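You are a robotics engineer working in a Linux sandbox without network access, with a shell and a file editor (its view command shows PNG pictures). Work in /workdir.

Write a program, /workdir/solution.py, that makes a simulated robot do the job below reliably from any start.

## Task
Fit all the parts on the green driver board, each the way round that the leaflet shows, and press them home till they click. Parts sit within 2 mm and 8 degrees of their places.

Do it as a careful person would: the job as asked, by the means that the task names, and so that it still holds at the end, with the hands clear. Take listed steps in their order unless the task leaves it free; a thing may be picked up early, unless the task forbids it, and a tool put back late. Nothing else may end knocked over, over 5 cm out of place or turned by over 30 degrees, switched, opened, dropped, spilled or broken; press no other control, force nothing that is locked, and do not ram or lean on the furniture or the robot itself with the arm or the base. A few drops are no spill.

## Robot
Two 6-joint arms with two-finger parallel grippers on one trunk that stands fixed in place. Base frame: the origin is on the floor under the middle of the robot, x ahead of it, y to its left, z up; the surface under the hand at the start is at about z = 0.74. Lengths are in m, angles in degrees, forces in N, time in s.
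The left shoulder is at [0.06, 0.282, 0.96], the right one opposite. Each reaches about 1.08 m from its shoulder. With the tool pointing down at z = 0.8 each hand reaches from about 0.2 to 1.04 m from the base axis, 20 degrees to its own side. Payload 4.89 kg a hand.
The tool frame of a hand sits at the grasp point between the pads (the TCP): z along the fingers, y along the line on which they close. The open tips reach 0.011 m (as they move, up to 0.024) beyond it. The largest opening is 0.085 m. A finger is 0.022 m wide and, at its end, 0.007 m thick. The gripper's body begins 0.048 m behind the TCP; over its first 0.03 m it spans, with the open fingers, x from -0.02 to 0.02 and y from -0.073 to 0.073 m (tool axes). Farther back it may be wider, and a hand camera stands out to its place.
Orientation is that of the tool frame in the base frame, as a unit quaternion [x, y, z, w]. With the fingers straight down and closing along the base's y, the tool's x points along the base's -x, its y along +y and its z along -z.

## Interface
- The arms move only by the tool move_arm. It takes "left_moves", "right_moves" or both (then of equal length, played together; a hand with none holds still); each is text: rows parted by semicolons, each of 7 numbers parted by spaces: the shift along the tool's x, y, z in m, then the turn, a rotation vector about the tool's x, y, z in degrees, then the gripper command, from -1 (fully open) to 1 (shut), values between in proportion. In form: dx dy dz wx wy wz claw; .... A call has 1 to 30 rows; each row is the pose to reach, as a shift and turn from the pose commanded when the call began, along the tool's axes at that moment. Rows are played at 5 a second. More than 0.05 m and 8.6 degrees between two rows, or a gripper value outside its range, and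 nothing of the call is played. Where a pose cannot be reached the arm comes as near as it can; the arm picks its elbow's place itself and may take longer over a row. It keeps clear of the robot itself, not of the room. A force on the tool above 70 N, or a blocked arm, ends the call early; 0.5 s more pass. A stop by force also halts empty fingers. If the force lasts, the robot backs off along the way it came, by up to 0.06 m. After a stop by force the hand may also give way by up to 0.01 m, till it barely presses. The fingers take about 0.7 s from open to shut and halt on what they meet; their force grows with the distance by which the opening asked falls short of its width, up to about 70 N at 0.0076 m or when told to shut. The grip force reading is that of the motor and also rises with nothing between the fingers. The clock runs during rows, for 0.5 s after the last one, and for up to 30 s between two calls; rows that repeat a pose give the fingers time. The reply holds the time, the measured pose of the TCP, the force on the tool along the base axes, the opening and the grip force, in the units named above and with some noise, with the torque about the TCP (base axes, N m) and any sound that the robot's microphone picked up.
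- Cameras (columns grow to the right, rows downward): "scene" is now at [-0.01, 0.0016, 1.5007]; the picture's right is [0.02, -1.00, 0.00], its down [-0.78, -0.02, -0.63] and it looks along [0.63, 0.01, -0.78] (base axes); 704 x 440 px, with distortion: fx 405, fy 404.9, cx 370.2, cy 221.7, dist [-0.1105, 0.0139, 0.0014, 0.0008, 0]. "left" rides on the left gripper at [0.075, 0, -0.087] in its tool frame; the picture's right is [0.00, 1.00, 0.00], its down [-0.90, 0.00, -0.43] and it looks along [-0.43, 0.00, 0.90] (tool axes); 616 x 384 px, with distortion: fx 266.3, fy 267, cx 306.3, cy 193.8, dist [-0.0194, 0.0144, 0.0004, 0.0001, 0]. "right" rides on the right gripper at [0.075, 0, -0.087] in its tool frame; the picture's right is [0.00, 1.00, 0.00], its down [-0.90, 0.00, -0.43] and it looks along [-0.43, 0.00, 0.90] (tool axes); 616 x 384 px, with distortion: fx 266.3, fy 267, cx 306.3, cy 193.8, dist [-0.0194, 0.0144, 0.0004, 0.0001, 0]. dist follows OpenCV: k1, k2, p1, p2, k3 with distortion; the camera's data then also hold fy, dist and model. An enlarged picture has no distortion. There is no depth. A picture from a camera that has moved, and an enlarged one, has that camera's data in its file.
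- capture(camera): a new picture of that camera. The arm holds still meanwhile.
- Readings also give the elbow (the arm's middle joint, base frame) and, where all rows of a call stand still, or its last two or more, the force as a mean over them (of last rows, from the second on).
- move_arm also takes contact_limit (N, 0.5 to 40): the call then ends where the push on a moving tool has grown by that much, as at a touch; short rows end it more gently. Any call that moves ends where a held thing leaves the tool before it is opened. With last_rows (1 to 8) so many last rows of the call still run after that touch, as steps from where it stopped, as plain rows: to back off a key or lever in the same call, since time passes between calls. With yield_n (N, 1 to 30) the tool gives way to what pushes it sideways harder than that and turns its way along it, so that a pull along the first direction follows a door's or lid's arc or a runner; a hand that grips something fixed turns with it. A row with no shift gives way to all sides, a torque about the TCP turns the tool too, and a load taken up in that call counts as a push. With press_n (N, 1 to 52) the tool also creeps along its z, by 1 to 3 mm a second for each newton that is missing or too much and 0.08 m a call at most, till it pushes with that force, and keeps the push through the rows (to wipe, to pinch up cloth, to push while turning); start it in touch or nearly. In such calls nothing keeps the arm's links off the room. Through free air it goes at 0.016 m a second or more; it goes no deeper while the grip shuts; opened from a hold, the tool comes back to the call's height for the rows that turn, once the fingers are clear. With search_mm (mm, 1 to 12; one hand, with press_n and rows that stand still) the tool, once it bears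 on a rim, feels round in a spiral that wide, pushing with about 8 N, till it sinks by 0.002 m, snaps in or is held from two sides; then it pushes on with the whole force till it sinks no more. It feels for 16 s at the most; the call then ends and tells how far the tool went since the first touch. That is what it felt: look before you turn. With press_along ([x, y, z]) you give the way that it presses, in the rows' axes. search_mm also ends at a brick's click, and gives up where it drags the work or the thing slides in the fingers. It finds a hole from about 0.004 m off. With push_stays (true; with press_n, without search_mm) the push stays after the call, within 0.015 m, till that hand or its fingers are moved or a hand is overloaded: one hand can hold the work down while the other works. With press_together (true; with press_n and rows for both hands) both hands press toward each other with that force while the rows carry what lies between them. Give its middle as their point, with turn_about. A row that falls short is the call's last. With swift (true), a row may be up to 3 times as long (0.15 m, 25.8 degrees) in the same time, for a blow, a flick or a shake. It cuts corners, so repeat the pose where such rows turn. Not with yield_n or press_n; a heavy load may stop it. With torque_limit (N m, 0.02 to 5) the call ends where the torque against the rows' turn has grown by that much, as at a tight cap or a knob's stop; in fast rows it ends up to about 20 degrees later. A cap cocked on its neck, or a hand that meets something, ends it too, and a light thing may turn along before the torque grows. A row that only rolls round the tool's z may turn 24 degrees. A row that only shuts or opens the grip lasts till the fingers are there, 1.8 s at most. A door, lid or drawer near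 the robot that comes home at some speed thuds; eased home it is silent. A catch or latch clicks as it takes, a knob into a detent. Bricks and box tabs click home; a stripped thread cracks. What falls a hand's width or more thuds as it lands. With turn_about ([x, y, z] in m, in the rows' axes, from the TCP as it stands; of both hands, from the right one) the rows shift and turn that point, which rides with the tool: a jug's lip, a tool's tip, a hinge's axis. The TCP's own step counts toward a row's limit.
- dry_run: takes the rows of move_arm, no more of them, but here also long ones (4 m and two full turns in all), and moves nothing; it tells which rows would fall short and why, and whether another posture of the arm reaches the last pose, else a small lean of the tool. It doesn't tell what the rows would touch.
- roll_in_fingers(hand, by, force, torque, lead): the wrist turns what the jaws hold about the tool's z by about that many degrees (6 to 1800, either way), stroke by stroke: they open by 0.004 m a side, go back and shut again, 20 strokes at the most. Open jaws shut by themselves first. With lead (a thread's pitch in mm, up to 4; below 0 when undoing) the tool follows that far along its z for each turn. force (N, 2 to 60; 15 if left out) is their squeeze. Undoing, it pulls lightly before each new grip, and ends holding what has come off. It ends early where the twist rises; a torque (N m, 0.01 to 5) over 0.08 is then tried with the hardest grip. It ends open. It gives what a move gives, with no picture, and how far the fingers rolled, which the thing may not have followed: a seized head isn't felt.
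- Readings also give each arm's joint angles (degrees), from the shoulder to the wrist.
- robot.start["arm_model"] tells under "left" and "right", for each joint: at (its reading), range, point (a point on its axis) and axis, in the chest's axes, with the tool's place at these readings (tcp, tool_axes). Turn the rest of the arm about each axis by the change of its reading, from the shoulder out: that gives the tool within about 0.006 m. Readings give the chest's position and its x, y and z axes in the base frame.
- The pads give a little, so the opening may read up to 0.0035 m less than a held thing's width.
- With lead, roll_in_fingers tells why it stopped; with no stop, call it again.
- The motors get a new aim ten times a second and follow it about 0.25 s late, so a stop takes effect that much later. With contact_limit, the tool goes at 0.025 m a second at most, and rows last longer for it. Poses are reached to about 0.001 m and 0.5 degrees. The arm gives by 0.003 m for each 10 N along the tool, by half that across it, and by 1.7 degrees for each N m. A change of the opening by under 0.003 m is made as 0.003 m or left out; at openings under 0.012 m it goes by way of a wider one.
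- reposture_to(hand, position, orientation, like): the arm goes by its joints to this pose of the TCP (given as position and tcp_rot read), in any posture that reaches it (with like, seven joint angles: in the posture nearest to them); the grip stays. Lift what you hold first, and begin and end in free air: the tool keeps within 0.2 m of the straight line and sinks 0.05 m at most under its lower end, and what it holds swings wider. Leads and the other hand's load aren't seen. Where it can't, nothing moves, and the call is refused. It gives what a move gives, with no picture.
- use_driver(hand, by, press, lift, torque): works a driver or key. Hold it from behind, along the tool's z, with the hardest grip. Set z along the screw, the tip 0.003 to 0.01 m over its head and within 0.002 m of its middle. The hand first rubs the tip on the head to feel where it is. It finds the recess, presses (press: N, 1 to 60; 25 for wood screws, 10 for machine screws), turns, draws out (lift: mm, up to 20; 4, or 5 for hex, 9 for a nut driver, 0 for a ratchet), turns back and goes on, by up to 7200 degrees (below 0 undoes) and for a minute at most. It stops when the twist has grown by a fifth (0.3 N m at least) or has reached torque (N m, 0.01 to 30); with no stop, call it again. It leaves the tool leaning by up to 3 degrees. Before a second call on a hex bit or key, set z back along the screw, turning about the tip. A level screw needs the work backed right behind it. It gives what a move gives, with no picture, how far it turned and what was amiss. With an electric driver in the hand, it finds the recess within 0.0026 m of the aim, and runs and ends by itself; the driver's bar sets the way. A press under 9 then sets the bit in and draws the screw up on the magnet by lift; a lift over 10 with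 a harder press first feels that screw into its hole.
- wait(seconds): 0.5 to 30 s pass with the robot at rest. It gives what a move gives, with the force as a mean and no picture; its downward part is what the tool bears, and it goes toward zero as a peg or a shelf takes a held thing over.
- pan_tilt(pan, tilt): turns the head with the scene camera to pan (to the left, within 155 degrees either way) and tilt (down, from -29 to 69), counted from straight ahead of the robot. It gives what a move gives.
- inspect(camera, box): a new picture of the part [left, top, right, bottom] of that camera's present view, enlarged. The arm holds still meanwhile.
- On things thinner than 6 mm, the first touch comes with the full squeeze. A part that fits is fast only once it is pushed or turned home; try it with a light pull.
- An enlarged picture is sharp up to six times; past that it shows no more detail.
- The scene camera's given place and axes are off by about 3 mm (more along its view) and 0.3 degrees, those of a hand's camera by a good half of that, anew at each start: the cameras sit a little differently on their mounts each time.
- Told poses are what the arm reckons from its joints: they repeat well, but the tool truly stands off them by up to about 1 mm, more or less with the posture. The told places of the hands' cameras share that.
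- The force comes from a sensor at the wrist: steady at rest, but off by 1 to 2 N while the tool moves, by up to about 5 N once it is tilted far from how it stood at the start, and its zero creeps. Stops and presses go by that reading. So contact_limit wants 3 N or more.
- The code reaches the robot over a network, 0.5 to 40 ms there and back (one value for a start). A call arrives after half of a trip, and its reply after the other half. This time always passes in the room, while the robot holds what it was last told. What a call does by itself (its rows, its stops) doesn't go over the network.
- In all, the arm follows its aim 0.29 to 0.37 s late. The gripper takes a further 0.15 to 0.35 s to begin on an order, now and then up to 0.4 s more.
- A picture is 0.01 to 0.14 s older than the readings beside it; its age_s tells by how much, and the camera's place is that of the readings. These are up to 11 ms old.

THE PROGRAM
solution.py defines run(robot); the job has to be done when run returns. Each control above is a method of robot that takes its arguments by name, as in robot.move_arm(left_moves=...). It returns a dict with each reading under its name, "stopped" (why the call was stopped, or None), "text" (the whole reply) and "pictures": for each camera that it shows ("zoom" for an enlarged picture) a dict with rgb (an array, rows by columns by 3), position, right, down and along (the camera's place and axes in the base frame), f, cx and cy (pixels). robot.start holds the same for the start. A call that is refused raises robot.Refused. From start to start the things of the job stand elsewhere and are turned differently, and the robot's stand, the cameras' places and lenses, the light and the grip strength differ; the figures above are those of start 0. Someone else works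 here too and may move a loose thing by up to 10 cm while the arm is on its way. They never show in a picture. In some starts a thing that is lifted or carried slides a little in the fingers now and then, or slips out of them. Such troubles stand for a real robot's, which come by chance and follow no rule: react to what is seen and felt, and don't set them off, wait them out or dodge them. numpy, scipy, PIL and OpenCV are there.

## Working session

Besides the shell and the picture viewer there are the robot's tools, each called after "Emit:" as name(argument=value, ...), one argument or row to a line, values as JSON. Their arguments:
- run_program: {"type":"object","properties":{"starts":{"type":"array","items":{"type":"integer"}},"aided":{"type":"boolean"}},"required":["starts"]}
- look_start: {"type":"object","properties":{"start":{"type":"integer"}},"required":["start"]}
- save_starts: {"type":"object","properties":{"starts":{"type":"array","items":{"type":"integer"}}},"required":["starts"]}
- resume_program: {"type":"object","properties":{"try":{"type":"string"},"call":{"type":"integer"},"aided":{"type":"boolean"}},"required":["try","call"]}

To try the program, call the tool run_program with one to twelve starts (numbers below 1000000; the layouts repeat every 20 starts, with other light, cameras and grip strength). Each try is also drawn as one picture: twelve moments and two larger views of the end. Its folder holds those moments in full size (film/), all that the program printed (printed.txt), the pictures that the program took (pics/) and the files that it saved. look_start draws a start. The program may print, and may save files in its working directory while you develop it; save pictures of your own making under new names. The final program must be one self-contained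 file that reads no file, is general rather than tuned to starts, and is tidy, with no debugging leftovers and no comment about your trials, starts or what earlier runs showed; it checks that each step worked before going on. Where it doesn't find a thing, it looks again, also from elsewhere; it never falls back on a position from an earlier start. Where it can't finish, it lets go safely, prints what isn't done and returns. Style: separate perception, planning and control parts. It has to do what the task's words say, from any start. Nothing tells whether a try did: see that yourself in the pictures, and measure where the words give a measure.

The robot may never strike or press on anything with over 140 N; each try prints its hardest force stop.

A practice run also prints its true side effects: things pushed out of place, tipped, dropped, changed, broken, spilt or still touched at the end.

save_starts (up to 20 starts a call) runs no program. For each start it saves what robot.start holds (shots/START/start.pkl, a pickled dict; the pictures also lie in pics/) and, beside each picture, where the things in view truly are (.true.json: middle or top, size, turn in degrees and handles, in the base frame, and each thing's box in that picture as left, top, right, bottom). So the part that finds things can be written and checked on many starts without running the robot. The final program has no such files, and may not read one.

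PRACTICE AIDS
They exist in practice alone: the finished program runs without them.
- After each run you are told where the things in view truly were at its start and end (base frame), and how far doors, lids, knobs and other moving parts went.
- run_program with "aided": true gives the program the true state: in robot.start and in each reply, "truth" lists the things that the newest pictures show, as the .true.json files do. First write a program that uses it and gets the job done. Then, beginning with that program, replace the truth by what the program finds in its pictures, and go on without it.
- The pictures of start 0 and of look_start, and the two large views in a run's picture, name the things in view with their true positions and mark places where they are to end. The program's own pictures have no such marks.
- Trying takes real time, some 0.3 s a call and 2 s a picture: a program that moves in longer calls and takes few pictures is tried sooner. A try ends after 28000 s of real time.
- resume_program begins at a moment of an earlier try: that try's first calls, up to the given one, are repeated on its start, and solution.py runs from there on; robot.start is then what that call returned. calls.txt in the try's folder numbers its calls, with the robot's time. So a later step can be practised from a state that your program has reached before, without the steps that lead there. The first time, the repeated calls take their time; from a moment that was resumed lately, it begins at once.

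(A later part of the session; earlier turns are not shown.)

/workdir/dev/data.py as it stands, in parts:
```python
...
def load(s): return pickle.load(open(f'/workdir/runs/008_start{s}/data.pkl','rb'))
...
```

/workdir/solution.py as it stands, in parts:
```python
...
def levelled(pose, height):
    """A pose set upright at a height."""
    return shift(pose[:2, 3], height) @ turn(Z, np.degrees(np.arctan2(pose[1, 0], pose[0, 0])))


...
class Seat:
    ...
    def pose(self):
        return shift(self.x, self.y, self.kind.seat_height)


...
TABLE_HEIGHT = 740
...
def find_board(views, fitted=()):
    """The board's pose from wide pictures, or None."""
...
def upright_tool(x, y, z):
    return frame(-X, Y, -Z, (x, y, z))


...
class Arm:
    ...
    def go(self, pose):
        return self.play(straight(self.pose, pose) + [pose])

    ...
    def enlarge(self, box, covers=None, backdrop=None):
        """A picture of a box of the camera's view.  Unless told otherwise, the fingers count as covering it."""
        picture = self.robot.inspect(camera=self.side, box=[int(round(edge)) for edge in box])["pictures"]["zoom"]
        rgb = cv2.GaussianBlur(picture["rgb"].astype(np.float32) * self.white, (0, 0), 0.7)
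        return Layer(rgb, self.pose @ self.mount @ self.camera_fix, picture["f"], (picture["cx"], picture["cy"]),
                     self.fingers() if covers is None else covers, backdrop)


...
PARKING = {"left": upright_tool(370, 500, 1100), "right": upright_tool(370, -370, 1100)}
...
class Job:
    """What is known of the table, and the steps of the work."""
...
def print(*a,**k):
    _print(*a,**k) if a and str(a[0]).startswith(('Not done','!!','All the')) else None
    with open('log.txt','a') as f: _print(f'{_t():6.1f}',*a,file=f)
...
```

View /workdir/runs/016_start34/film.png

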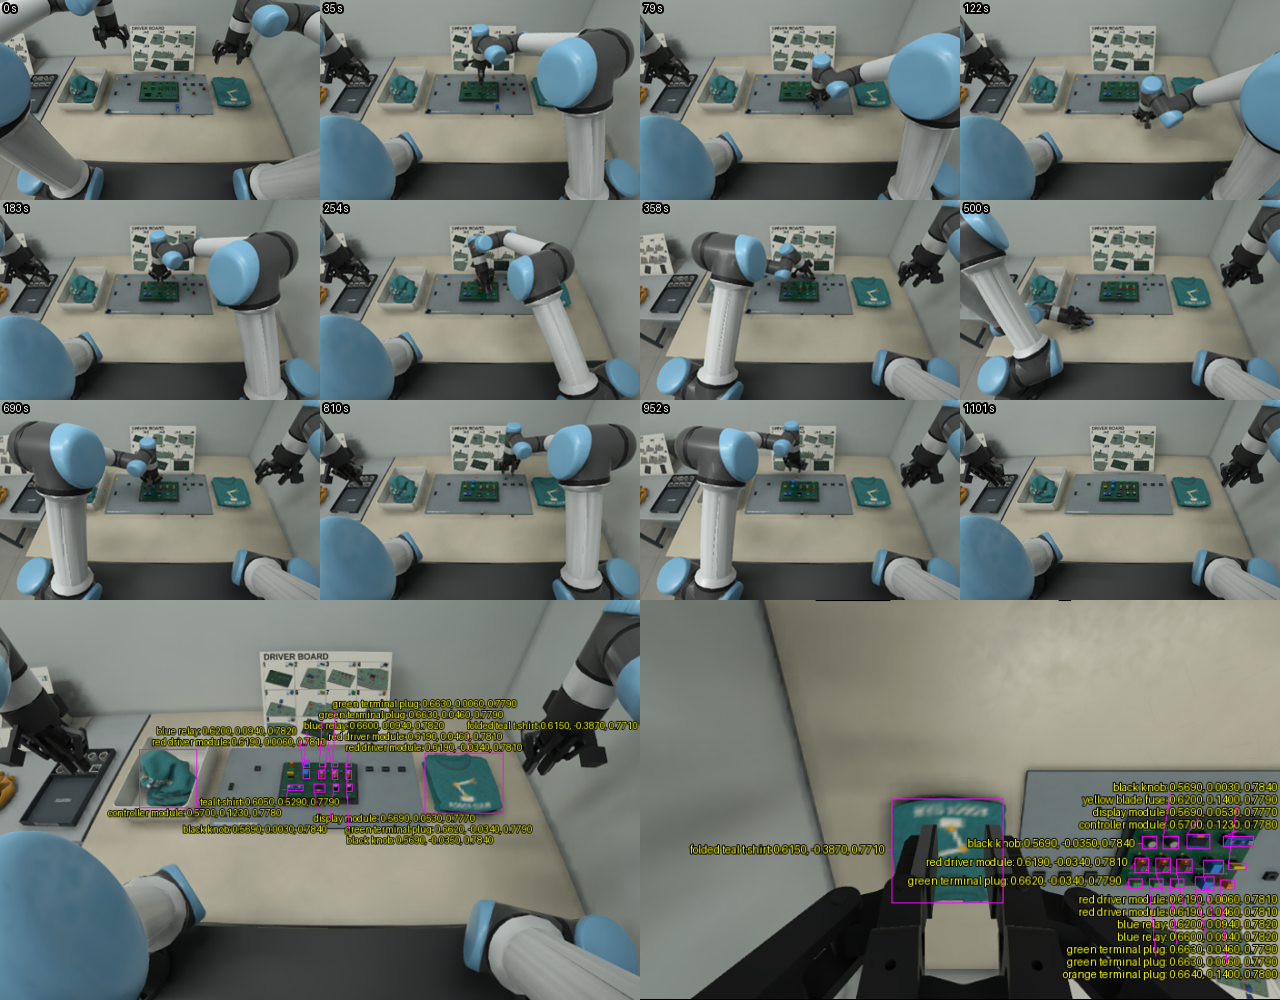

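```bash
cd /workdir; python dev/lg.py 16_21 1150 1190; echo ------; python dev/lg.py 16_26 775 810; echo -----; python dev/lg.py 16_31 390 425; echo ----; python dev/lg.py 16_21 380 560;  echo ----; python dev/lg.py 16_34 540 680
```

```text
 |op 21.2 20.8
1151 PLAN green plug ELBOW (right,seat,w,15,,0,0,cam,0,up,[0,0,1],to,[712,18,772],c0.5) 0.1 |cf ([0.26,1.16,0],[0,0,-0.3]),0.78) d113 |lower [-0.21,-0.58,0.42] [-0.2,0.3,-0.6] |op 0 15.2 |ih ([0.44,0,-0.57],[0,1.8,0]) 0.63 d114 |board ([-0.02,0.16,0],[0,0,0.2]) 0.58 d115 |lower [0.01,0.63,5.09] [0.6,0.1,0.3] touch |b [0,0.6,5.1] [-1,-1,6] |b [0,0.5,4.8] [-4,0,13] |b [-0.2,0.5,4.7] [-3,-2,23] |b [-0.3,0.3,4.6] [-3,-1,30] |heard snap |STOP right the force on the tool passed its limit at 70 N (the readings are from after the stop); the commanded pose is now the measured one |b [-0.3,-0.4,-0.3] [0,0,1] |op 21.2 20.8
1179 == FIT green plug ELBOW True call 670
------
 |lower [-0.04,-0.39,4.18] [-1.3,-1,-1.1] touch |op 21.2 20.8
778 PLAN green plug SHOULDER (left,seat,w,15,,0,0,cam,0,up,[0,0,1],to,[762,-43,772],c0.57) 0.1 |cf ([0.39,-1.99,0],[0,0,-0.1]),0.86) d076 |lower [0.37,0.16,-0.63] [-0.8,0.6,-0.4] |op 0 15.2 |ih ([0.75,0,0.03],[0,1.3,0]) 0.66 d077 |board ([0.81,-0.22,0],[0,0,0.3]) 0.71 d078 |lower [-0.23,0.53,5.26] [-0.5,0.1,0.1] touch |b [-0.2,0.5,5.3] [-2,1,5] |b [-0.2,0.4,4.5] [-4,2,12] |b [-0.3,0.4,4.4] [-3,0,21] |b [-0.3,0.3,4.4] [-5,2,30] |heard snap |STOP left the force on the tool passed its limit at 70 N (the readings are from after the stop); the commanded pose is now the measured one |b [-0.1,0.2,0.3] [-5,2,4] |b [-0.2,0.2,0.3] [-1,1,1] |op 21.2 21.6
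803 == FIT green plug SHOULDER True call 460
-----
 |cf ([-0.09,0.02,0],[0,0,-0.1]),0.91) d039 |lower [-0.62,1,0.42] [-0.4,0.4,0.8] |op 0 28.0 |ih ([-0.28,0.01,0],[0,0,0]) 0.51 d040 |board ([0.43,-0.2,0],[0,0,0]) 0.74 d041 |lower [0.16,0.03,5.76] [-0.4,-0.1,0.3] touch |b [0.2,0,5.8] [-2,1,6] |b [0.2,0.2,5.6] [-5,0,14] |b [0,0.3,5.5] [-5,3,22] |b [0,0.3,5.3] [-4,1,34] |b [-0.3,0.2,5] [-6,2,39] |b [-0.3,0.2,4.9] [-5,3,49] |heard snap |STOP left the force on the tool passed its limit at 70 N (the readings are from after the stop); the commanded pose is now the measured one |b [-0.5,0.5,1.3] [-3,0,4] |b [-0.6,0.5,1.4] [0,0,0] |op 34.0 34.5
417 == FIT display DISPLAY True call 230
423 rec relay q 0.89 at [-176.1,44,16.1] off [3.3,-1.7,-0.9] up [1,0,0] d042 4.4
423 PLAN relay RELAYS,far (left,table,w,19,,30,60,cam,-0.5,up,[0,0,1],to,[495,196,740],c1.85) 0.7
----
 |ih ([-0.1,0,0],[0,0,0]) 0.7 d037 |board ([-0.07,-0.12,0],[0,0,0.2]) 0.65 d038 |lower [0.29,-0.29,6.37] [-0.7,-1,0.4] touch |b [0.3,-0.2,6.4] [-2,0,6] |b [0.2,-0.4,5.2] [-5,1,14] |b [0.2,-0.4,4.6] [-4,0,21] |b [0,0.2,0.8] [-5,2,26] |b [0,0.2,0.7] [-5,2,38] |b [0,0.2,0.7] [-8,3,50] |b [0,0.2,0.7] [-5,0,51] |b [0,0.2,0.7] [-2,1,53] |b [-0.1,0.1,0.7] [7,-5,18] |b [-0.3,0,0.8] [7,-4,7] |b [-0.2,0,0.8] [4,-2,5] |op 24.2 24.1 |lower [-0.13,-0.07,5.35] [-1,0.2,0.6] touch |b [-0.2,-0.2,5] [-3,1,6] |b [0,-0.3,4.4] [-5,2,16] |b [0.1,0.3,4.2] [-4,2,24] |b [0.1,0.1,3.4] [-7,1,33] |b [0,0.1,3.4] [-7,3,42] |b [-0.1,0.2,3.2] [-6,1,50] |b [-0.1,0.2,3.2] [-6,2,52] |b [-0.2,0.2,3.2] [-3,2,52] |b [-0.1,0.3,3.5] [6,-3,19] |b [-0.4,0.5,3.6] [4,-1,9] |b [-1,0.8,3.9] [2,-1,5]
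429 things 13 G202,3 R273,-3 D166,-157 R184,75 B-220,74 D82,-169 B-28,-241 R153,121 B-125,114 G99,104 O-189,126 G231,126 Y-259,121 d039
435 strays [(-69,-41,48)] d040
440 rec controller q 0.77 at [-68.3,-42.2,39.2] off [-0.8,-1,3.2] up [0.13,0.01,0.99] d041 4.4 |press_home False |lower [-0.53,-0.07,4.25] [-0.3,-1,2.1] touch |b [-0.5,-0.2,3.8] [-2,-1,7] |b [-0.2,0.1,3.6] [-4,0,17] |b [-0.2,0.1,3.5] [-7,1,27] |b [-0.3,0.2,3.5] [-6,1,35] |b [-0.3,0.2,3.4] [-6,2,43] |b [-0.4,0.2,3.2] [-6,0,51] |b [-0.4,0.2,3.2] [-6,1,54] |b [-0.5,0.3,3.2] [-3,-1,56] |b [-0.4,0.4,3.5] [7,-5,19] |b [-0.9,0.5,3.8] [4,-2,10] |b [-1.7,0.6,3.9] [2,-1,5]
471 things 13 G202,3 R273,-3 D167,-156 R184,74 B-220,75 D80,-169 B-28,-242 G99,103 B-126,115 R153,121 O-189,127 G231,126 Y-259,122 d042
476 strays [(-69,-41,48)] d043
481 rec controller q 0.73 at [-68.5,-41.9,38.6] off [-0.7,-0.9,2.6] up [0.13,0.01,0.99] d044 4.5 |press_home False
481 PLAN controller CONTROLLER (left,seat,w,45,,8,0,cam,0,up,[0,0,1],to,[618,171,772],c0.42) 0.1 |cf ([-0.03,0.07,0],[0,0,0]),0.82) d045 |lower [-0.57,0.41,-0.21] [-0.2,0,-0.4] |op 0 44.9 |ih ([0.3,0,0],[0,0,0]) 0.65 d046 |board ([0.08,1.02,0],[0,0,-0.3]) 0.79 d047 |lower [-0.21,-0.38,6.05] [-1.5,0.2,0.8] touch |b [-0.1,-0.4,5.8] [-3,1,7] |b [-0.2,-0.7,5.1] [-5,1,14] |b [-0.3,-0.6,4.7] [-5,0,22] |b [-0.5,0.1,4.1] [-8,1,33] |heard snap |b [-0.1,0.1,-1.1] [-4,-2,30] |b [-0.1,0.1,-1.1] [3,-1,12] |b [-0.1,0.1,-1.1] [1,1,5] |b [-0.1,0.1,-1.1] [2,1,3] |op 50.9 51.5
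510 == FIT controller CONTROLLER True call 283
521 rec driver q 0.74 at [185.1,77.6,15.8] off [2.6,-0.2,-1.2] up [0.96,0,-0.28] d048 2.2
521 PLAN driver BASE (right,table,w,20.6,,4,4,cam,-0.1,up,[0.96,0,-0.28],to,[435,-99,750],c1.46) 1.3 |cf ([0.2,-0.19,0],[0,0,0]),0.85) d049 |lower [-0.19,1.03,-0.15] [-0.1,-0.5,-0.1] |op 0 20.8 |ih ([0.58,-0.01,0],[0,0,0]) 0.74 d050 |lower [-0.1,0.33,4.51] [0,-0.1,0.3] touch |op 26.8 26.7
550 rec driver q 0.76 at [210.3,-214.6,8.5] off [1.7,0.2,0] up [0.96,0,-0.28] d051 2.1
550 PLAN driver BASE (right,table,w,20.6,,31,63,cam,-0.5,up,[0.21,0,0.98],to,[443,-103,741],c3.88) 0.2 |cf ([0.03,-0.34,0],[0,0,0.2]),0.74) d052
----
 |lower [0.48,-0.38,6.75] [0.1,-0.3,0.6] touch |b [0.5,-0.3,6.7] [-2,1,6] |b [0.5,-0.4,6.7] [-4,2,15] |b [0.4,-0.4,6.5] [-4,3,25] |b [0.2,-0.3,6.4] [-4,1,33] |b [0.2,-0.2,6.3] [-6,2,41] |b [0.1,-0.2,6.3] [-5,3,47] |b [0,-0.2,6.3] [-3,0,53] |b [0,-0.2,6.3] [-3,0,53] |b [0,-0.1,6.6] [8,-3,21] |b [-0.3,0.2,6.8] [5,-4,9] |b [-0.8,0.6,6.8] [2,-1,5]
565 things 8 G179,19 D196,-168 G171,112 D24,-158 Y-285,104 G220,140 O-28,127 B21,132 d055
569 strays [(-42,50,31)] d056
574 rec relay q 0.86 at [-39.6,45.3,43.8] off [-4.4,-2.8,7.8] up [0.01,-0.36,0.93] d057 4.4 |press_home False
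574 PLAN relay RELAYS,far (left,seat,w,15.6,,21,0,cam,0.4,up,[0,0,1],to,[658,95,772],c0.24) 0.2 |cf ([-0.08,0.09,0],[0,0,-0.4]),0.72) d058 |lower [0.08,-0.41,-0.28] [-0.1,-0.1,-0.8] |op 0 15.6 |ih ([0.12,0,0],[0,0,0]) 0.31 d059 |board ([1.11,-1.35,0],[0,0,-0.5]) 0.74 d060 |lower [0.53,0.13,5.67] [0.6,0.6,-1.9] touch |b [0.5,-0.1,5.7] [-1,4,4] |b [0.7,-0.1,4.8] [-3,3,12] |b [0.6,-0.1,4.8] [-4,3,21] |b [0.4,-0.1,4.7] [-4,4,32] |b [0.3,-0.1,4.6] [-5,1,37] |heard snap |b [-0.2,0,-0.4] [-1,1,36] |b [-0.2,0.1,-0.4] [6,-1,12] |b [-0.1,0.1,-0.4] [5,-2,4] |b [-0.1,0.1,-0.4] [6,0,0] |op 21.6 21.3
602 == FIT relay RELAYS,far True call 351
609 rec relay q 0.75 at [20.2,129.2,16] off [-1.6,-0.9,-1] up [1,0.03,0.01] d061 4.4
609 PLAN relay RELAYS,near (left,table,w,19,,2,0,cam,0,up,[1,0,0],to,[389,115,747],c0.88) 1.0 |cf ([-0.03,-0.01,0],[0,0,-0.1]),0.85) d062 |lower [0.29,0.58,1.2] [-0.4,-0.1,0.3] touch |op 0 18.9 |ih ([0.32,0,0],[0,0,0]) 0.61 d063 |lower [0.46,0.23,4.24] [-0.3,0.2,-0.3] touch |op 24.9 24.8
640 rec relay q 0.79 at [-69.1,-216.2,8.2] off [-1.1,-0.7,0.4] up [1,0,0] d064 1.6
640 PLAN relay RELAYS,near (left,table,w,19,,40,50,cam,-0.6,up,[0,0,1],to,[395,125,740],c1.58) 0.5 |cf ([-0.66,-1.41,0],[0,0,0]),0.92) d065 |lower [0.51,-0.49,1.48] [0.2,0.4,0.9] touch |op 0 18.9 |ih ([0.18,0,0],[0,0,0]) 0.56 d066 |lower [0.45,-0.67,2.27] [0.8,-0.7,-1.5] touch |op 24.9 24.8
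665 PLAN relay RELAYS,near (left,seat,w,15.6,,0,0,cam,0,up,[0,0,1],to,[619,94,772],c0.39) 0.2 |cf ([-0.36,-0.58,0],[0,0,0.1]),0.86) d067 |lower [0.16,-0.28,0.18] [-0.2,-0.5,-1.1] |op 0 15.6 |ih ([0.91,0,0],[0,0,0]) 0.4 d068 |board ([0.34,-0.22,0],[0,0,-0.2]) 0.75 d069
```

```bash
cd /workdir; ls runs | tr '\n' ' '; echo; for d in runs/00[1-6]_*; do echo $d: $(ls $d | head -30 | tr '\n' ' '); done | cut -c1-500; ls shots | head -30 | tr '\n' ' '; ls tmp | head -50 | tr '\n' ' '
```

```text
002_start1 003_start0 004_start0 005_start0 006_start0 007_start1 007_start17 007_start4 008_start1 008_start10 008_start12 008_start13 008_start15 008_start17 008_start18 008_start4 008_start7 008_start8 009_start0 010_start0 010_start8 011_start2 011_start3 011_start5 011_start8 012_start2 012_start3 012_start8 013_start0 013_start12 013_start15 013_start4 013_start7 013_start8 014_start0 014_start12 014_start4 014_start8 015_start0 015_start12 015_start4 015_start8 016_start21 016_start26 016_start29 016_start31 016_start34 016_start36 
runs/002_start1: pics
runs/003_start0: calls.txt film.png printed.txt solution.py
runs/004_start0: calls.txt film.png printed.txt solution.py
runs/005_start0: calls.txt film.png printed.txt solution.py v_ctrl_-140_58.json v_ctrl_-140_58.png v_ctrl_-70_25.json v_ctrl_-70_25.png v_ctrl_-70_58.json v_ctrl_-70_58.png v_ctrl_0_0.json v_ctrl_0_0.png v_ctrl_0_58.json v_ctrl_0_58.png v_ctrl_140_58.json v_ctrl_140_58.png v_ctrl_70_25.json v_ctrl_70_25.png v_ctrl_70_58.json v_ctrl_70_58.png v_disp_-140_58.json v_disp_-140_58.png v_disp_-70_25.json v_disp_-70_25.png v_disp_-70_58.json v_disp_-70_58.png v_disp_0_0.json v_disp_0_0.png v_disp_0_58.
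runs/006_start0: calls.txt film.png g_front.json g_front.png g_frontopen.json g_frontopen.png g_frontshut.json g_frontshut.png g_side.json g_side.png gz_front.json gz_front.png gz_frontopen.json gz_frontopen.png gz_frontshut.json gz_frontshut.png gz_side.json gz_side.png own0.json own0.png printed.txt solution.py
0 1 10 11 12 13 14 15 16 17 18 19 2 3 4 5 6 7 8 9 P.pkl PB.pkl a.png a.txt b.png b.txt cal.pkl fix0.pkl left0.png left1.png o0 o1 p0.pkl poses0.pkl poses1.pkl right0.png right1.png scene0.png scene1.png t35.txt 
```

```bash
cd /workdir; cat src/c_models.py
```

```text
@dataclass
class Hold:
    """A pair of opposite faces that the fingers can close on."""
    heading: float      # direction of closing, from the part's x axis
    width: float
    half_length: float  # the faces' extent across the direction of closing ...
    bottom: float       # ... and along the part's z
    top: float
    middle: tuple = (0, 0)
    lowest: float = -99  # the pads must stay above this z
    cost: float = 0


@dataclass(eq=False)
class Kind:
    """A sort of part."""
    name: str
    colour: int
    solids: list
    holds: list
    sides: tuple             # the part's axes that can point up while it lies on a side
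    back: tuple = (0, 0, -1)  # the direction that points up while it lies on its back
    ways_round: int = 1      # how many turns about z leave it the same
    spare_lean: tuple = (0,)  # leans about y from which it settles upright; empty if it cannot stand
    spare_fall: tuple = (0, 25)  # leans, towards its back, from which it settles on a side
    seat_height: float = 30
    entry: float = 6         # how far over its seat it meets its socket
    least_fit: float = 0.3   # the quality of fit from which it counts as recognised
    crown: tuple = None      # the point to press it by, if that is not the middle of its top

    def __post_init__(self):
        self.shape = Shape(self.solids)
        self.crown = self.crown or (0, 0, self.shape.high[2])
        self.symmetries = [turn(Z, 360 * i / self.ways_round) for i in range(self.ways_round)]


def plug(name, colour, ways):
    width = 5 * ways
    places = 5 * (np.arange(ways) - (ways - 1) / 2)
    tongue = np.array([(sx * (width / 2 - 0.9 - inset), sy * (3.05 - inset), z) for sx in (-1, 1) for sy in (-1, 1)
                       for inset, z in ((0.9, 0), (0, 0.9), (0, 6))])
    solids = [block(colour, 0, 0, width, 12, 6, 18.8, 0.5), Solid(tongue, colour),
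              *[block(DARK, x, 6.02, 3.3, 0.04, 9, 14.4) for x in places],
              *[disc(PALE, x, -1.5, 3.55, 18.8, 19.05) for x in places]]
    return Kind(name, colour, solids, [Hold(0, width, 6, 6, 18.8), Hold(90, 12, width / 2, 6, 18.8)], (X, -X, Y, -Y))


CONTROLLER = Kind(
    "controller", BLUE,
    [block(BLUE, -2, 0, 45, 18, 8.5, 10.1, 0.2), *header(0, 7.6, 14, X), *header(0, -7.6, 14, X),
     block(PALE, -20.4, 0, 8.1, 7.6, 10.1, 14.1, 0.5), block(PALE, -10.3, 0, 3.3, 3.3, 10.1, 11),
     block(DARK, -1, 0, 8, 8, 10.1, 11.1), block(PALE, 11.4, 0, 4.5, 4.5, 10.1, 12)],
    [Hold(90, 18, 11, 7, 10.1), Hold(0, 45, 9, 8.5, 10.1, (-2, 0)), Hold(90, 18, 7, 7, 10.1, (13.5, 0), cost=1.5),
     Hold(90, 18, 7, 8.5, 10.1, (-17.5, 0), cost=1.5)], (Y + 0.12 * Z, -Y + 0.12 * Z),
    back=(-0.085, 0, -1), spare_lean=(0, -56, 70), spare_fall=(0,), crown=(-2, 0, 11.1))
DRIVER = Kind(
    "driver", RED,
    [block(RED, 0, 0, 16, 20.6, 8.5, 10.1, 0.2), *header(6.35, 0, 8, Y), *header(-6.35, 0, 8, Y),
     block(PALE, 0, 3, 8.8, 12, 10.1, 21.9), disc(YELLOW, 0, -7.1, 4.7, 10.1, 12.1, 0.3)],
    [Hold(0, 8.8, 6, 11, 21.9, (0, 3), 11.6), Hold(90, 20.6, 8, 6, 10.1), Hold(0, 16, 10, 8.5, 10.1)],
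    (X - 0.29 * Z, -X - 0.29 * Z), spare_lean=(0, -6, 6, -12, 12), crown=(0, 3, 21.9))
DISPLAY = Kind(
    "display", BLUE,
    [block(BLUE, 0, 0, 27.9, 27.9, 8.5, 10.1, 0.2), *header(0, 12, 7, X), *header(10.45, -12, 2, X),
     *header(-10.45, -12, 2, X), block(DARK, 0, -1, 26.6, 16.8, 10.1, 12.1),
     block(ORANGE, 0, -11.7, 12, 4.6, 10.1, 10.4)],
    [Hold(0, 27.9, 13, 7.5, 10.1), Hold(90, 27.9, 11, 7.5, 10.1)], (Y + 0.18 * Z, -Y + 0.18 * Z),
    spare_fall=(0,))
RELAY = Kind(
    "relay", BLUE, [block(BLUE, 0, 0, 15.6, 19, 8.5, 24, 0.5), *header(5.8, 0, 6, Y), *header(-5.8, 0, 6, Y)],
    [Hold(0, 15.6, 9.5, 8.5, 24), Hold(90, 19, 7.8, 8.5, 24)], (X, Y), ways_round=2)
FUSE = Kind(
    "fuse", YELLOW,
    [block(YELLOW, 0, 0, 18.2, 4.1, 6, 16.5, 0.4), block(YELLOW, 0, 0, 18.8, 5, 16.5, 18.5, 0.4),
     block(PALE, 4.6, 0, 5.2, 0.8, 0, 6), block(PALE, -4.6, 0, 5.2, 0.8, 0, 6)],
    [Hold(0, 18.5, 2.2, 9, 18.5), Hold(90, 5, 9, 12, 18.5)], (Y + 0.05 * Z,), ways_round=2, spare_lean=())
GREEN_PLUG = plug("green plug", GREEN, 3)
ORANGE_PLUG = plug("orange plug", ORANGE, 2)
KNOB = Kind(
    "knob", DARK,
    [disc(DARK, 0, 0, 17.1, 0, 11.6, 0.2), disc(PALE, 0, 0, 12.6, 15, 15.3),
     Solid(np.vstack([disc(DARK, 0, 0, 16.4, 11.6, 12).points, disc(DARK, 0, 0, 14.9, 14.6, 15).points]), DARK)],
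    [Hold(heading, 17, 3, 1, 11.6) for heading in (0, 45, 90, 135)], (Y,), ways_round=24, seat_height=37,
    entry=8.3, least_fit=0.48)
KINDS = (CONTROLLER, DRIVER, DISPLAY, RELAY, FUSE, GREEN_PLUG, ORANGE_PLUG, KNOB)


@dataclass(eq=False)
class Seat:
    """A place on the board and the kind of part that belongs there."""
    label: str
    kind: Kind
    x: float
    y: float

    @property
    def pose(self):
        return shift(self.x, self.y, self.kind.seat_height)


# The leaflet's steps, in its order.
SEATS = (Seat("CONTROLLER", CONTROLLER, -66, -42),
         Seat("BASE", DRIVER, 8, 8), Seat("SHOULDER", DRIVER, 48, 8), Seat("ELBOW", DRIVER, 88, 8),
         Seat("DISPLAY", DISPLAY, 2, -42), Seat("RELAYS, far", RELAY, -40, 48), Seat("RELAYS, near", RELAY, -40, 8),
         Seat("FUSE", FUSE, -86, 8),
         Seat("BASE", GREEN_PLUG, 8, 52), Seat("SHOULDER", GREEN_PLUG, 48, 52), Seat("ELBOW", GREEN_PLUG, 88, 52),
         Seat("6 V IN", ORANGE_PLUG, -86, 52), Seat("SPEED", KNOB, 52, -42), Seat("TRIM", KNOB, 90, -42))

TABLE_HEIGHT = 740
MAT_TOP, PRINT_TOP, SOCKET_TOP = 8, 28, 36


def socket_solids(seat):
    """What stands on the board to take a part."""
    kind, x, y = seat.kind, seat.x, seat.y
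    if kind is KNOB:
        return [block(BLUE, x, y, 12, 12, PRINT_TOP, SOCKET_TOP, 0.3), disc(PALE, x, y, 5.95, SOCKET_TOP, 43.8),
                disc(PALE, x, y, 4.5, 43.8, 45.3)]
    single = {FUSE: (DARK, 18.8, 5.9), GREEN_PLUG: (GREEN, 17.8, 10.6), ORANGE_PLUG: (ORANGE, 12.8, 10.6)}
    if kind in single:
        return [block(single[kind][0], x, y, *single[kind][1:], PRINT_TOP, SOCKET_TOP)]
    strips = [solid.bounds for solid in kind.solids if solid.colour == DARK and solid.bounds[0, 2] == 6]
    marks = [disc(YELLOW, x, y - 14.5, 4.3, PRINT_TOP, PRINT_TOP + 0.05)] if kind is DRIVER else []
    return marks + [block(DARK, *((low + high) / 2)[:2] + (x, y), *(high - low)[:2] + 2.3, PRINT_TOP, SOCKET_TOP)
                    for low, high in strips]


BOARD_SOLIDS = [block(LACQUER, 0, 0, 220, 140, PRINT_TOP - 1.6, PRINT_TOP),
                *[solid for seat in SEATS for solid in socket_solids(seat)],
                *[disc(DARK, x, 27, 6, PRINT_TOP, 35) for x in (28, 68)],
                *[disc(PALE, x, 27, 5, 35, 35.1) for x in (28, 68)],
                *[disc(PALE, x, y, 4.1, PRINT_TOP, 29.5) for x in (-105, 105) for y in (-65, 65)]]
BASE_PLATE = block(DARK, 0, 0, 240, 160, MAT_TOP, 14)

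# The mat and what stands on and round it, in the mat's frame.  That is the board's, till the board shifts.
MAT = block(PALE, 0, 0, 620, 320, 0, MAT_TOP)
STANDS = [block(DARK, x, y, width, depth, MAT_TOP, 15) for x, y, width, depth in (
    (160, 60, 24, 16.6), (212, 60, 24, 16.6), (264, 60, 24, 16.6), (-200, 60, 19, 16.6), (-272, -15, 12, 25.2))]
# Room that is left to whatever stands beside and behind the mat, and to the wall on the right.
WALL = 665
KEEP_OUT = [block(PALE, -500, 5, 302, 310, 0, 84), block(PALE, -520, 5, 270, 280, 0, 135),
            block(PALE, 490, 5, 316, 260, 0, 48), block(PALE, WALL + 150, 0, 300, 1500, 0, 1000),
            *[block(PALE, 0, y + 100, 600 if y < 300 else 1400, 200, 0, (y - 160) * 1.37) for y in range(170, 370, 10)]]


def board_shape(fitted, around=()):
    """The board with the parts that are on it."""
    parts = [solid.moved(seat.pose) for seat in fitted for solid in seat.kind.solids
             if solid.bounds[1, 2] + seat.kind.seat_height > SOCKET_TOP + 0.1]
    return Shape([*BOARD_SOLIDS, *parts, *around])


def tip_reach(gap):
    """How far the fingertips stand beyond the TCP at an opening."""
    return float(np.interp(gap, (0, 9, 17, 25, 34, 42.5, 53, 64, 75, 85),
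                           (24.2, 24.5, 24.4, 24, 23.1, 22.2, 20.3, 17.8, 14.6, 11)))


def pad_solids(gap):
    """The two finger pads as the camera sees them, in the tool's frame."""
    tip = tip_reach(gap)
    outline = [(6.1 + 4.75 * np.cos(a), tip - 4.75 + 4.75 * np.sin(a)) for a in np.linspace(0, np.pi / 2, 5)]
    return [Solid(np.array([(sx * x, side * (gap / 2 + y), z) for x, z in outline + [(10.85, tip - 30)]
                            for sx in (-1, 1) for y in (-0.2, 6.35)]), DARK) for side in (-1, 1)]


def finger_solids(gap):
    """Boxes round both pads, the plates behind them and the links that carry them."""
    tip, inner = tip_reach(gap), gap / 2
    spans = ((11, 0, 6.6, 38, 0), (8, 6.6, 13, 40, 7), (14, 0, 25, 62, 38))
    return [block(DARK, 0, side * (inner + (near + far) / 2), 2 * half, far - near, tip - back, tip - front)
            for half, near, far, back, front in spans for side in (-1, 1)]


# Knuckles, body, flange, side box and camera.
HAND_SOLIDS = [block(DARK, 0, 0, 36, 110, -60, -34), block(DARK, 0, 0, 40, 146, -92, -52),
               block(DARK, 0, 0, 76, 84, -200, -100), block(DARK, -43, 0, 26, 40, -124, -83),
               block(DARK, 69, 0, 62, 34, -130, -85)]
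```

```bash
cd /workdir; ls pics start0/pics runs/002_start1/pics | head -40; cat runs/003_start0/solution.py | head -60; ls runs/007_start1 runs/007_start4 | head -20
```

```text
pics:

runs/002_start1/pics:
000_scene.png

start0/pics:
000_left.json
000_left.png
000_right.json
000_right.png
000_scene.json
000_scene.png
import numpy as np, cv2, json, pickle, time
from scipy.spatial.transform import Rotation as Rot

def Rz(a): return Rot.from_euler('z',a,degrees=True).as_matrix()
def Ry(a): return Rot.from_euler('y',a,degrees=True).as_matrix()
def Rx(a): return Rot.from_euler('x',a,degrees=True).as_matrix()
DOWN=np.diag([-1.,1.,-1.])
class Arm:
    def __init__(s,robot,side):
        s.r=robot; s.side=side; s.claw=-1.; s.take(robot.start); s.sync()
    def take(s,rep):
        s.rep=rep
        s.p=np.array(rep[s.side+'_position']); s.R=Rot.from_quat(rep[s.side+'_tcp_rot']).as_matrix()
        s.f=np.array(rep[s.side+'_wrist_force']); s.gap=rep[s.side+'_finger_gap']; s.q=rep[s.side+'_joint angles']
    def sync(s): s.cp=s.p.copy(); s.cR=s.R.copy()
    def go(s,p=None,R=None,claw=None,step=0.04,astep=7.5,hold=0,**kw):
        p=s.cp if p is None else np.array(p,float); R=s.cR if R is None else R
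        if claw is not None: s.claw=claw
        while True:
            d=s.cR.T@(p-s.cp); w=Rot.from_matrix(s.cR.T@R).as_rotvec(degrees=True)
            n=max(1,int(np.ceil(max(np.linalg.norm(d)/step,np.linalg.norm(w)/astep))))
            m=min(n,30-hold)
            fr=[(i+1)/n for i in range(m)]+[m/n]*hold
            rows='; '.join(' '.join('%.5f'%v for v in [*(d*t),*(w*t),s.claw]) for t in fr)
            rep=s.r.move_arm(**{s.side+'_moves':rows},**kw); s.take(rep)
            if rep['stopped']:
                print('STOP',rep['stopped']); s.sync(); return rep
            s.cp=s.cp+s.cR@d*(m/n); s.cR=s.cR@Rot.from_rotvec(w*m/n,degrees=True).as_matrix()
            if m==n: return rep
def save(name,pic):
    cv2.imwrite(name+'.png',pic['rgb'][:,:,::-1])
    json.dump({k:(v.tolist() if hasattr(v,'tolist') else v) for k,v in pic.items() if k!='rgb'},open(name+'.json','w'))
def run(robot):
    L=Arm(robot,'left'); R=Arm(robot,'right')
    print(robot.start.keys()); print(json.dumps(robot.start.get('truth'))[:6000])
    rep=R.go([0.45,-0.4,1.05]); print(rep['text']); print(rep.keys(), rep['pictures'].keys())
    rep=robot.inspect(camera='scene',box=[270,30,450,160]); print(rep['text']); print({k:(v.shape if k=='rgb' else v) for k,v in rep['pictures']['zoom'].items()})
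    # leaflet
    L.go([0.70,0.05,0.98],DOWN)
    L.go([0.70,0.05,0.98],Ry(-20)@DOWN)
    rep=robot.capture(camera='left'); print(rep['text'])
    L.go([0.66,0.05,0.93],Ry(25.5)@DOWN)
    rep=robot.capture(camera='left'); print(json.dumps(rep.get('truth'))[:6000])
    for b in ([150,50,350,180],[300,50,500,180],[150,150,350,280],[300,150,500,280]):
        rep=robot.inspect(camera='left',box=b); print({k:(v.shape if k=='rgb' else v) for k,v in rep['pictures']['zoom'].items()})
runs/007_start1:
calls.txt
film.png
printed.txt
solution.py

runs/007_start4:
calls.txt
film.png
printed.txt
solution.py
```

```bash
cd /workdir; cat dev/build.py; cat > dev/x4.py <<'EOF'
def run(robot):
    job = Job(robot)
    views = {}
    for side, arm in job.arms.items():
        arm.go(upright_tool(600, 150 * job.chains[side].outward, 1120))
        views[side] = arm.enlarge((0, 0, *arm.lens[2]))
    board = find_board(list(views.values()))
    job.mat = job.board = levelled(board, TABLE_HEIGHT)
    job.arms['right'].go(PARKING['right'])
    arm = job.arms['left']
    c = board[:3, 3]
    t = upright_tool(c[0] + 70, c[1] + 20, 950)
    t[:3, :3] = Rotation.from_euler('y', -50, degrees=True).as_matrix() @ t[:3, :3]
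    t[:3, 3] += (40, 0, -20)
    print(arm.go(t), arm.pose[:3, 3])
    cv2.imwrite('whole.png', robot.inspect(camera='left', box=[0, 0, 616, 384])['pictures']['zoom']['rgb'][:, :, ::-1])
    for i, x in enumerate((110, 240, 370)):
        for j, y in enumerate((10, 85, 160)):
            cv2.imwrite(f'l{j}{i}.png', robot.inspect(camera='left', box=[x, y, x + 144, y + 90])['pictures']['zoom']['rgb'][:, :, ::-1])
EOF
cd dev && python build.py x4.py; tail -3 ../solution.py
```

```text
import glob,sys
parts=[open(f).read() for f in sorted(glob.glob('/workdir/src/[a-z]_*.py'))]
for f in sys.argv[1:]: parts.append('\n\n'+open(f).read())
if len(sys.argv)>1: parts.append('''
_run=run
def run(robot):
    try: _run(robot)
    except Exception:
        import traceback; print('CRASH',traceback.format_exc()); print('!! crash',traceback.format_exc()[-200:])
''')
open('/workdir/solution.py','w').write(''.join(parts))
    try: _run(robot)
    except Exception:
        import traceback; print('CRASH',traceback.format_exc()); print('!! crash',traceback.format_exc()[-200:])
```

Emit:
run_program(
  starts=[0,7],
)

```text
start 0: the program ran to its end; ended at 9 s after 16 calls; force stops 0; side effects: none; picture: runs/017_start0/film.png
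truly, at the start (base frame, m): controller module middle [0.502, 0.258, 0.755], turned -17.0 degrees; red driver module middle [0.685, -0.128, 0.755], turned 110.0 degrees; red driver module middle [0.794, -0.024, 0.755], turned 119.0 degrees; red driver module middle [0.766, -0.179, 0.755], turned 72.0 degrees; display module middle [0.484, 0.167, 0.746], turned -105.0 degrees; blue relay middle [0.696, 0.218, 0.756], turned 76.0 degrees; blue relay middle [0.77, 0.28, 0.756], turned 128.0 degrees; yellow blade fuse middle [0.705, 0.36, 0.75], turned 103.0 degrees; green terminal plug middle [0.749, -0.125, 0.754], turned -36.0 degrees; green terminal plug middle [0.786, 0.034, 0.754], turned -151.0 degrees; green terminal plug middle [0.816, -0.214, 0.754], turned -129.0 degrees; orange terminal plug middle [0.626, 0.207, 0.753], turned 66.0 degrees; black knob middle [0.527, -0.044, 0.755], turned -117.0 degrees; black knob middle [0.419, -0.05, 0.747], turned 174.0 degrees; teal t-shirt middle [0.655, 0.529, 0.779], its own corners (two of the hem, then the upper outer ends) [[0.65, 0.449, 0.746], [0.632, 0.524, 0.745], [0.753, 0.546, 0.745], [0.582, 0.468, 0.747]], the middle of its top edge [0.708, 0.621, 0.746], 17% lying open; white basket middle [0.665, 0.52, 0.78], turned 0.0 degrees
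truly, at the end (base frame, m): controller module middle [0.502, 0.258, 0.755], turned -17.0 degrees; red driver module middle [0.685, -0.128, 0.755], turned 110.0 degrees; red driver module middle [0.794, -0.024, 0.755], turned 119.0 degrees; red driver module middle [0.766, -0.179, 0.755], turned 72.0 degrees; display module middle [0.484, 0.167, 0.746], turned -105.0 degrees; blue relay middle [0.696, 0.218, 0.756], turned 76.0 degrees; blue relay middle [0.77, 0.28, 0.756], turned 128.0 degrees; yellow blade fuse middle [0.705, 0.36, 0.75], turned 103.0 degrees; green terminal plug middle [0.749, -0.125, 0.754], turned -36.0 degrees; green terminal plug middle [0.786, 0.034, 0.754], turned -151.0 degrees; green terminal plug middle [0.816, -0.214, 0.754], turned -129.0 degrees; orange terminal plug middle [0.626, 0.207, 0.753], turned 66.0 degrees; black knob middle [0.527, -0.044, 0.755], turned -117.0 degrees; black knob middle [0.419, -0.05, 0.747], turned 174.0 degrees; driver board leaflet middle [0.935, 0.064, 0.873], turned -91.0 degrees; green driver board middle [0.66, 0.055, 0.767], turned -90.0 degrees
None [768.3  75.2 929.9]

start 7: the program ran to its end; ended at 10 s after 16 calls; force stops 0; side effects: none; picture: runs/017_start7/film.png
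truly, at the start (base frame, m): controller module middle [0.531, 0.085, 0.755], turned -101.0 degrees; red driver module middle [0.635, -0.084, 0.755], turned 75.0 degrees; red driver module middle [0.761, -0.039, 0.755], turned 93.0 degrees; red driver module middle [0.762, -0.171, 0.755], turned 146.0 degrees; blue relay middle [0.796, 0.249, 0.756], turned -26.0 degrees; blue relay middle [0.776, 0.373, 0.756], turned -5.0 degrees; yellow blade fuse middle [0.742, 0.339, 0.75], turned -113.0 degrees; green terminal plug middle [0.79, 0.072, 0.754], turned 69.0 degrees; green terminal plug middle [0.792, 0.015, 0.754], turned -93.0 degrees; green terminal plug middle [0.799, -0.154, 0.754], turned -117.0 degrees; orange terminal plug middle [0.777, 0.176, 0.753], turned 138.0 degrees; black knob middle [0.528, -0.035, 0.755], turned 123.0 degrees; black knob middle [0.451, -0.162, 0.748], turned -105.0 degrees; teal t-shirt middle [0.655, 0.579, 0.779], its own corners (two of the hem, then the upper outer ends) [[0.65, 0.498, 0.746], [0.632, 0.574, 0.745], [0.753, 0.595, 0.745], [0.582, 0.518, 0.747]], the middle of its top edge [0.708, 0.671, 0.746], 17% lying open; white basket middle [0.665, 0.57, 0.78], turned 0.0 degrees; folded teal t-shirt middle [0.665, -0.337, 0.771], turned -89.0 degrees
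truly, at the end (base frame, m): controller module middle [0.531, 0.085, 0.755], turned -101.0 degrees; red driver module middle [0.635, -0.084, 0.755], turned 75.0 degrees; red driver module middle [0.761, -0.039, 0.755], turned 93.0 degrees; red driver module middle [0.762, -0.171, 0.755], turned 146.0 degrees; blue relay middle [0.796, 0.249, 0.756], turned -26.0 degrees; blue relay middle [0.776, 0.373, 0.756], turned -5.0 degrees; yellow blade fuse middle [0.742, 0.339, 0.75], turned -113.0 degrees; green terminal plug middle [0.79, 0.072, 0.754], turned 69.0 degrees; green terminal plug middle [0.792, 0.015, 0.754], turned -93.0 degrees; green terminal plug middle [0.799, -0.154, 0.754], turned -117.0 degrees; orange terminal plug middle [0.777, 0.176, 0.753], turned 138.0 degrees; black knob middle [0.528, -0.035, 0.755], turned 123.0 degrees; black knob middle [0.451, -0.162, 0.748], turned -105.0 degrees; driver board leaflet middle [0.937, 0.104, 0.873], turned -90.0 degrees; green driver board middle [0.66, 0.105, 0.767], turned -90.0 degrees; grey work board middle [0.66, 0.105, 0.747], turned -90.0 degrees
None [770.1 125.1 930.3]
```

```bash
cd /workdir/dev && python build.py dbg.py; cd ..; python -c "
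import cv2,numpy as np
a=[cv2.imread(f'runs/017_start{s}/whole.png') for s in (0,7)]; print(a[0].shape)
cv2.imwrite('tmp/a.png',np.hstack(a))"
```

```text
(385, 616, 3)
```

View /workdir/tmp/a.png

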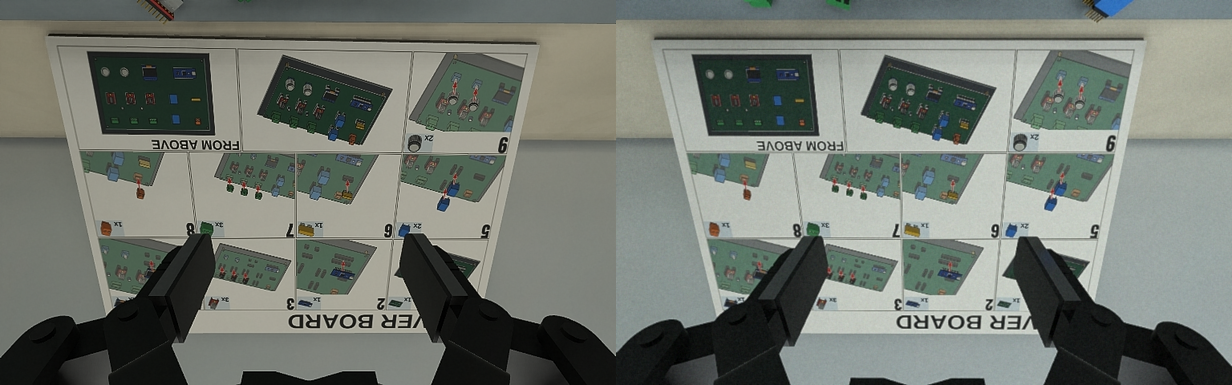

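```bash
cd /workdir; python -c "
import cv2,numpy as np
def g(s,n):
    im=cv2.imread(f'runs/017_start{s}/{n}.png').astype(float); im=np.clip(255*(im/np.percentile(im,99))**0.6,0,255).astype(np.uint8); return im[::-1,::-1]
top=np.hstack([g(0,'l00'),g(7,'l00')]); mid=np.hstack([g(7,'l01'),g(7,'l02')])
cv2.imwrite('tmp/a.png',cv2.resize(np.vstack([top,mid]),None,fx=1.3,fy=1.3,interpolation=cv2.INTER_CUBIC))"; ls runs/016_start34 | tail -8; ls runs/016_start34/film
```

```text
d111_reg.jpg
d111_reg.pkl
film
film.png
log.txt
pics
printed.txt
solution.py
00_0s.png
01_35s.png
02_79s.png
03_122s.png
04_183s.png
05_254s.png
06_358s.png
07_500s.png
08_690s.png
09_810s.png
10_952s.png
11_1101s.png
```

View /workdir/tmp/a.png

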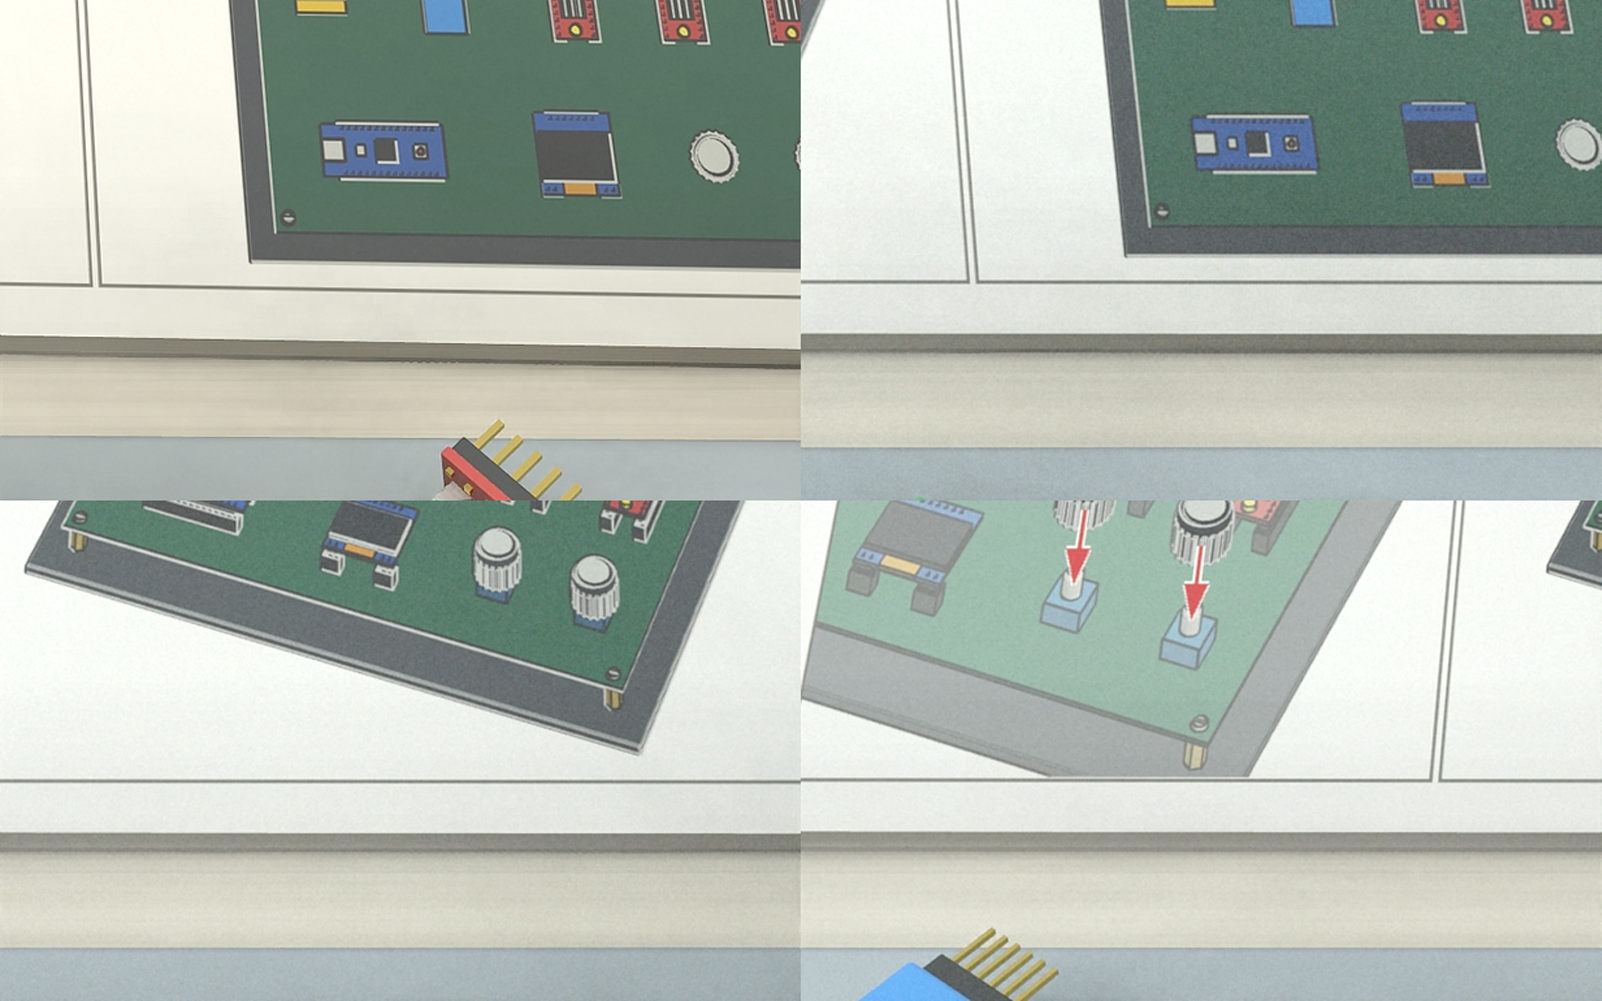

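```bash
cd /workdir; python -c "
import cv2,numpy as np,pickle
def g(s,n):
    im=cv2.imread(f'runs/017_start{s}/{n}.png').astype(float); im=np.clip(255*(im/np.percentile(im,99))**0.6,0,255).astype(np.uint8); return im[::-1,::-1]
v=pickle.load(open('runs/016_start34/d111_reg.pkl','rb'))['views'][0]['rgb'][:,:,::-1].astype(float); v=np.clip(255*(v/np.percentile(v,99.5))**0.6,0,255).astype(np.uint8)
top=np.hstack([g(0,'l10'),g(0,'l11')]); mid=np.hstack([g(7,'l10'),cv2.resize(v,(616,385))])
cv2.imwrite('tmp/a.png',cv2.resize(np.vstack([top,mid]),None,fx=1.3,fy=1.3,interpolation=cv2.INTER_CUBIC))"
```

```text
(no output)
```

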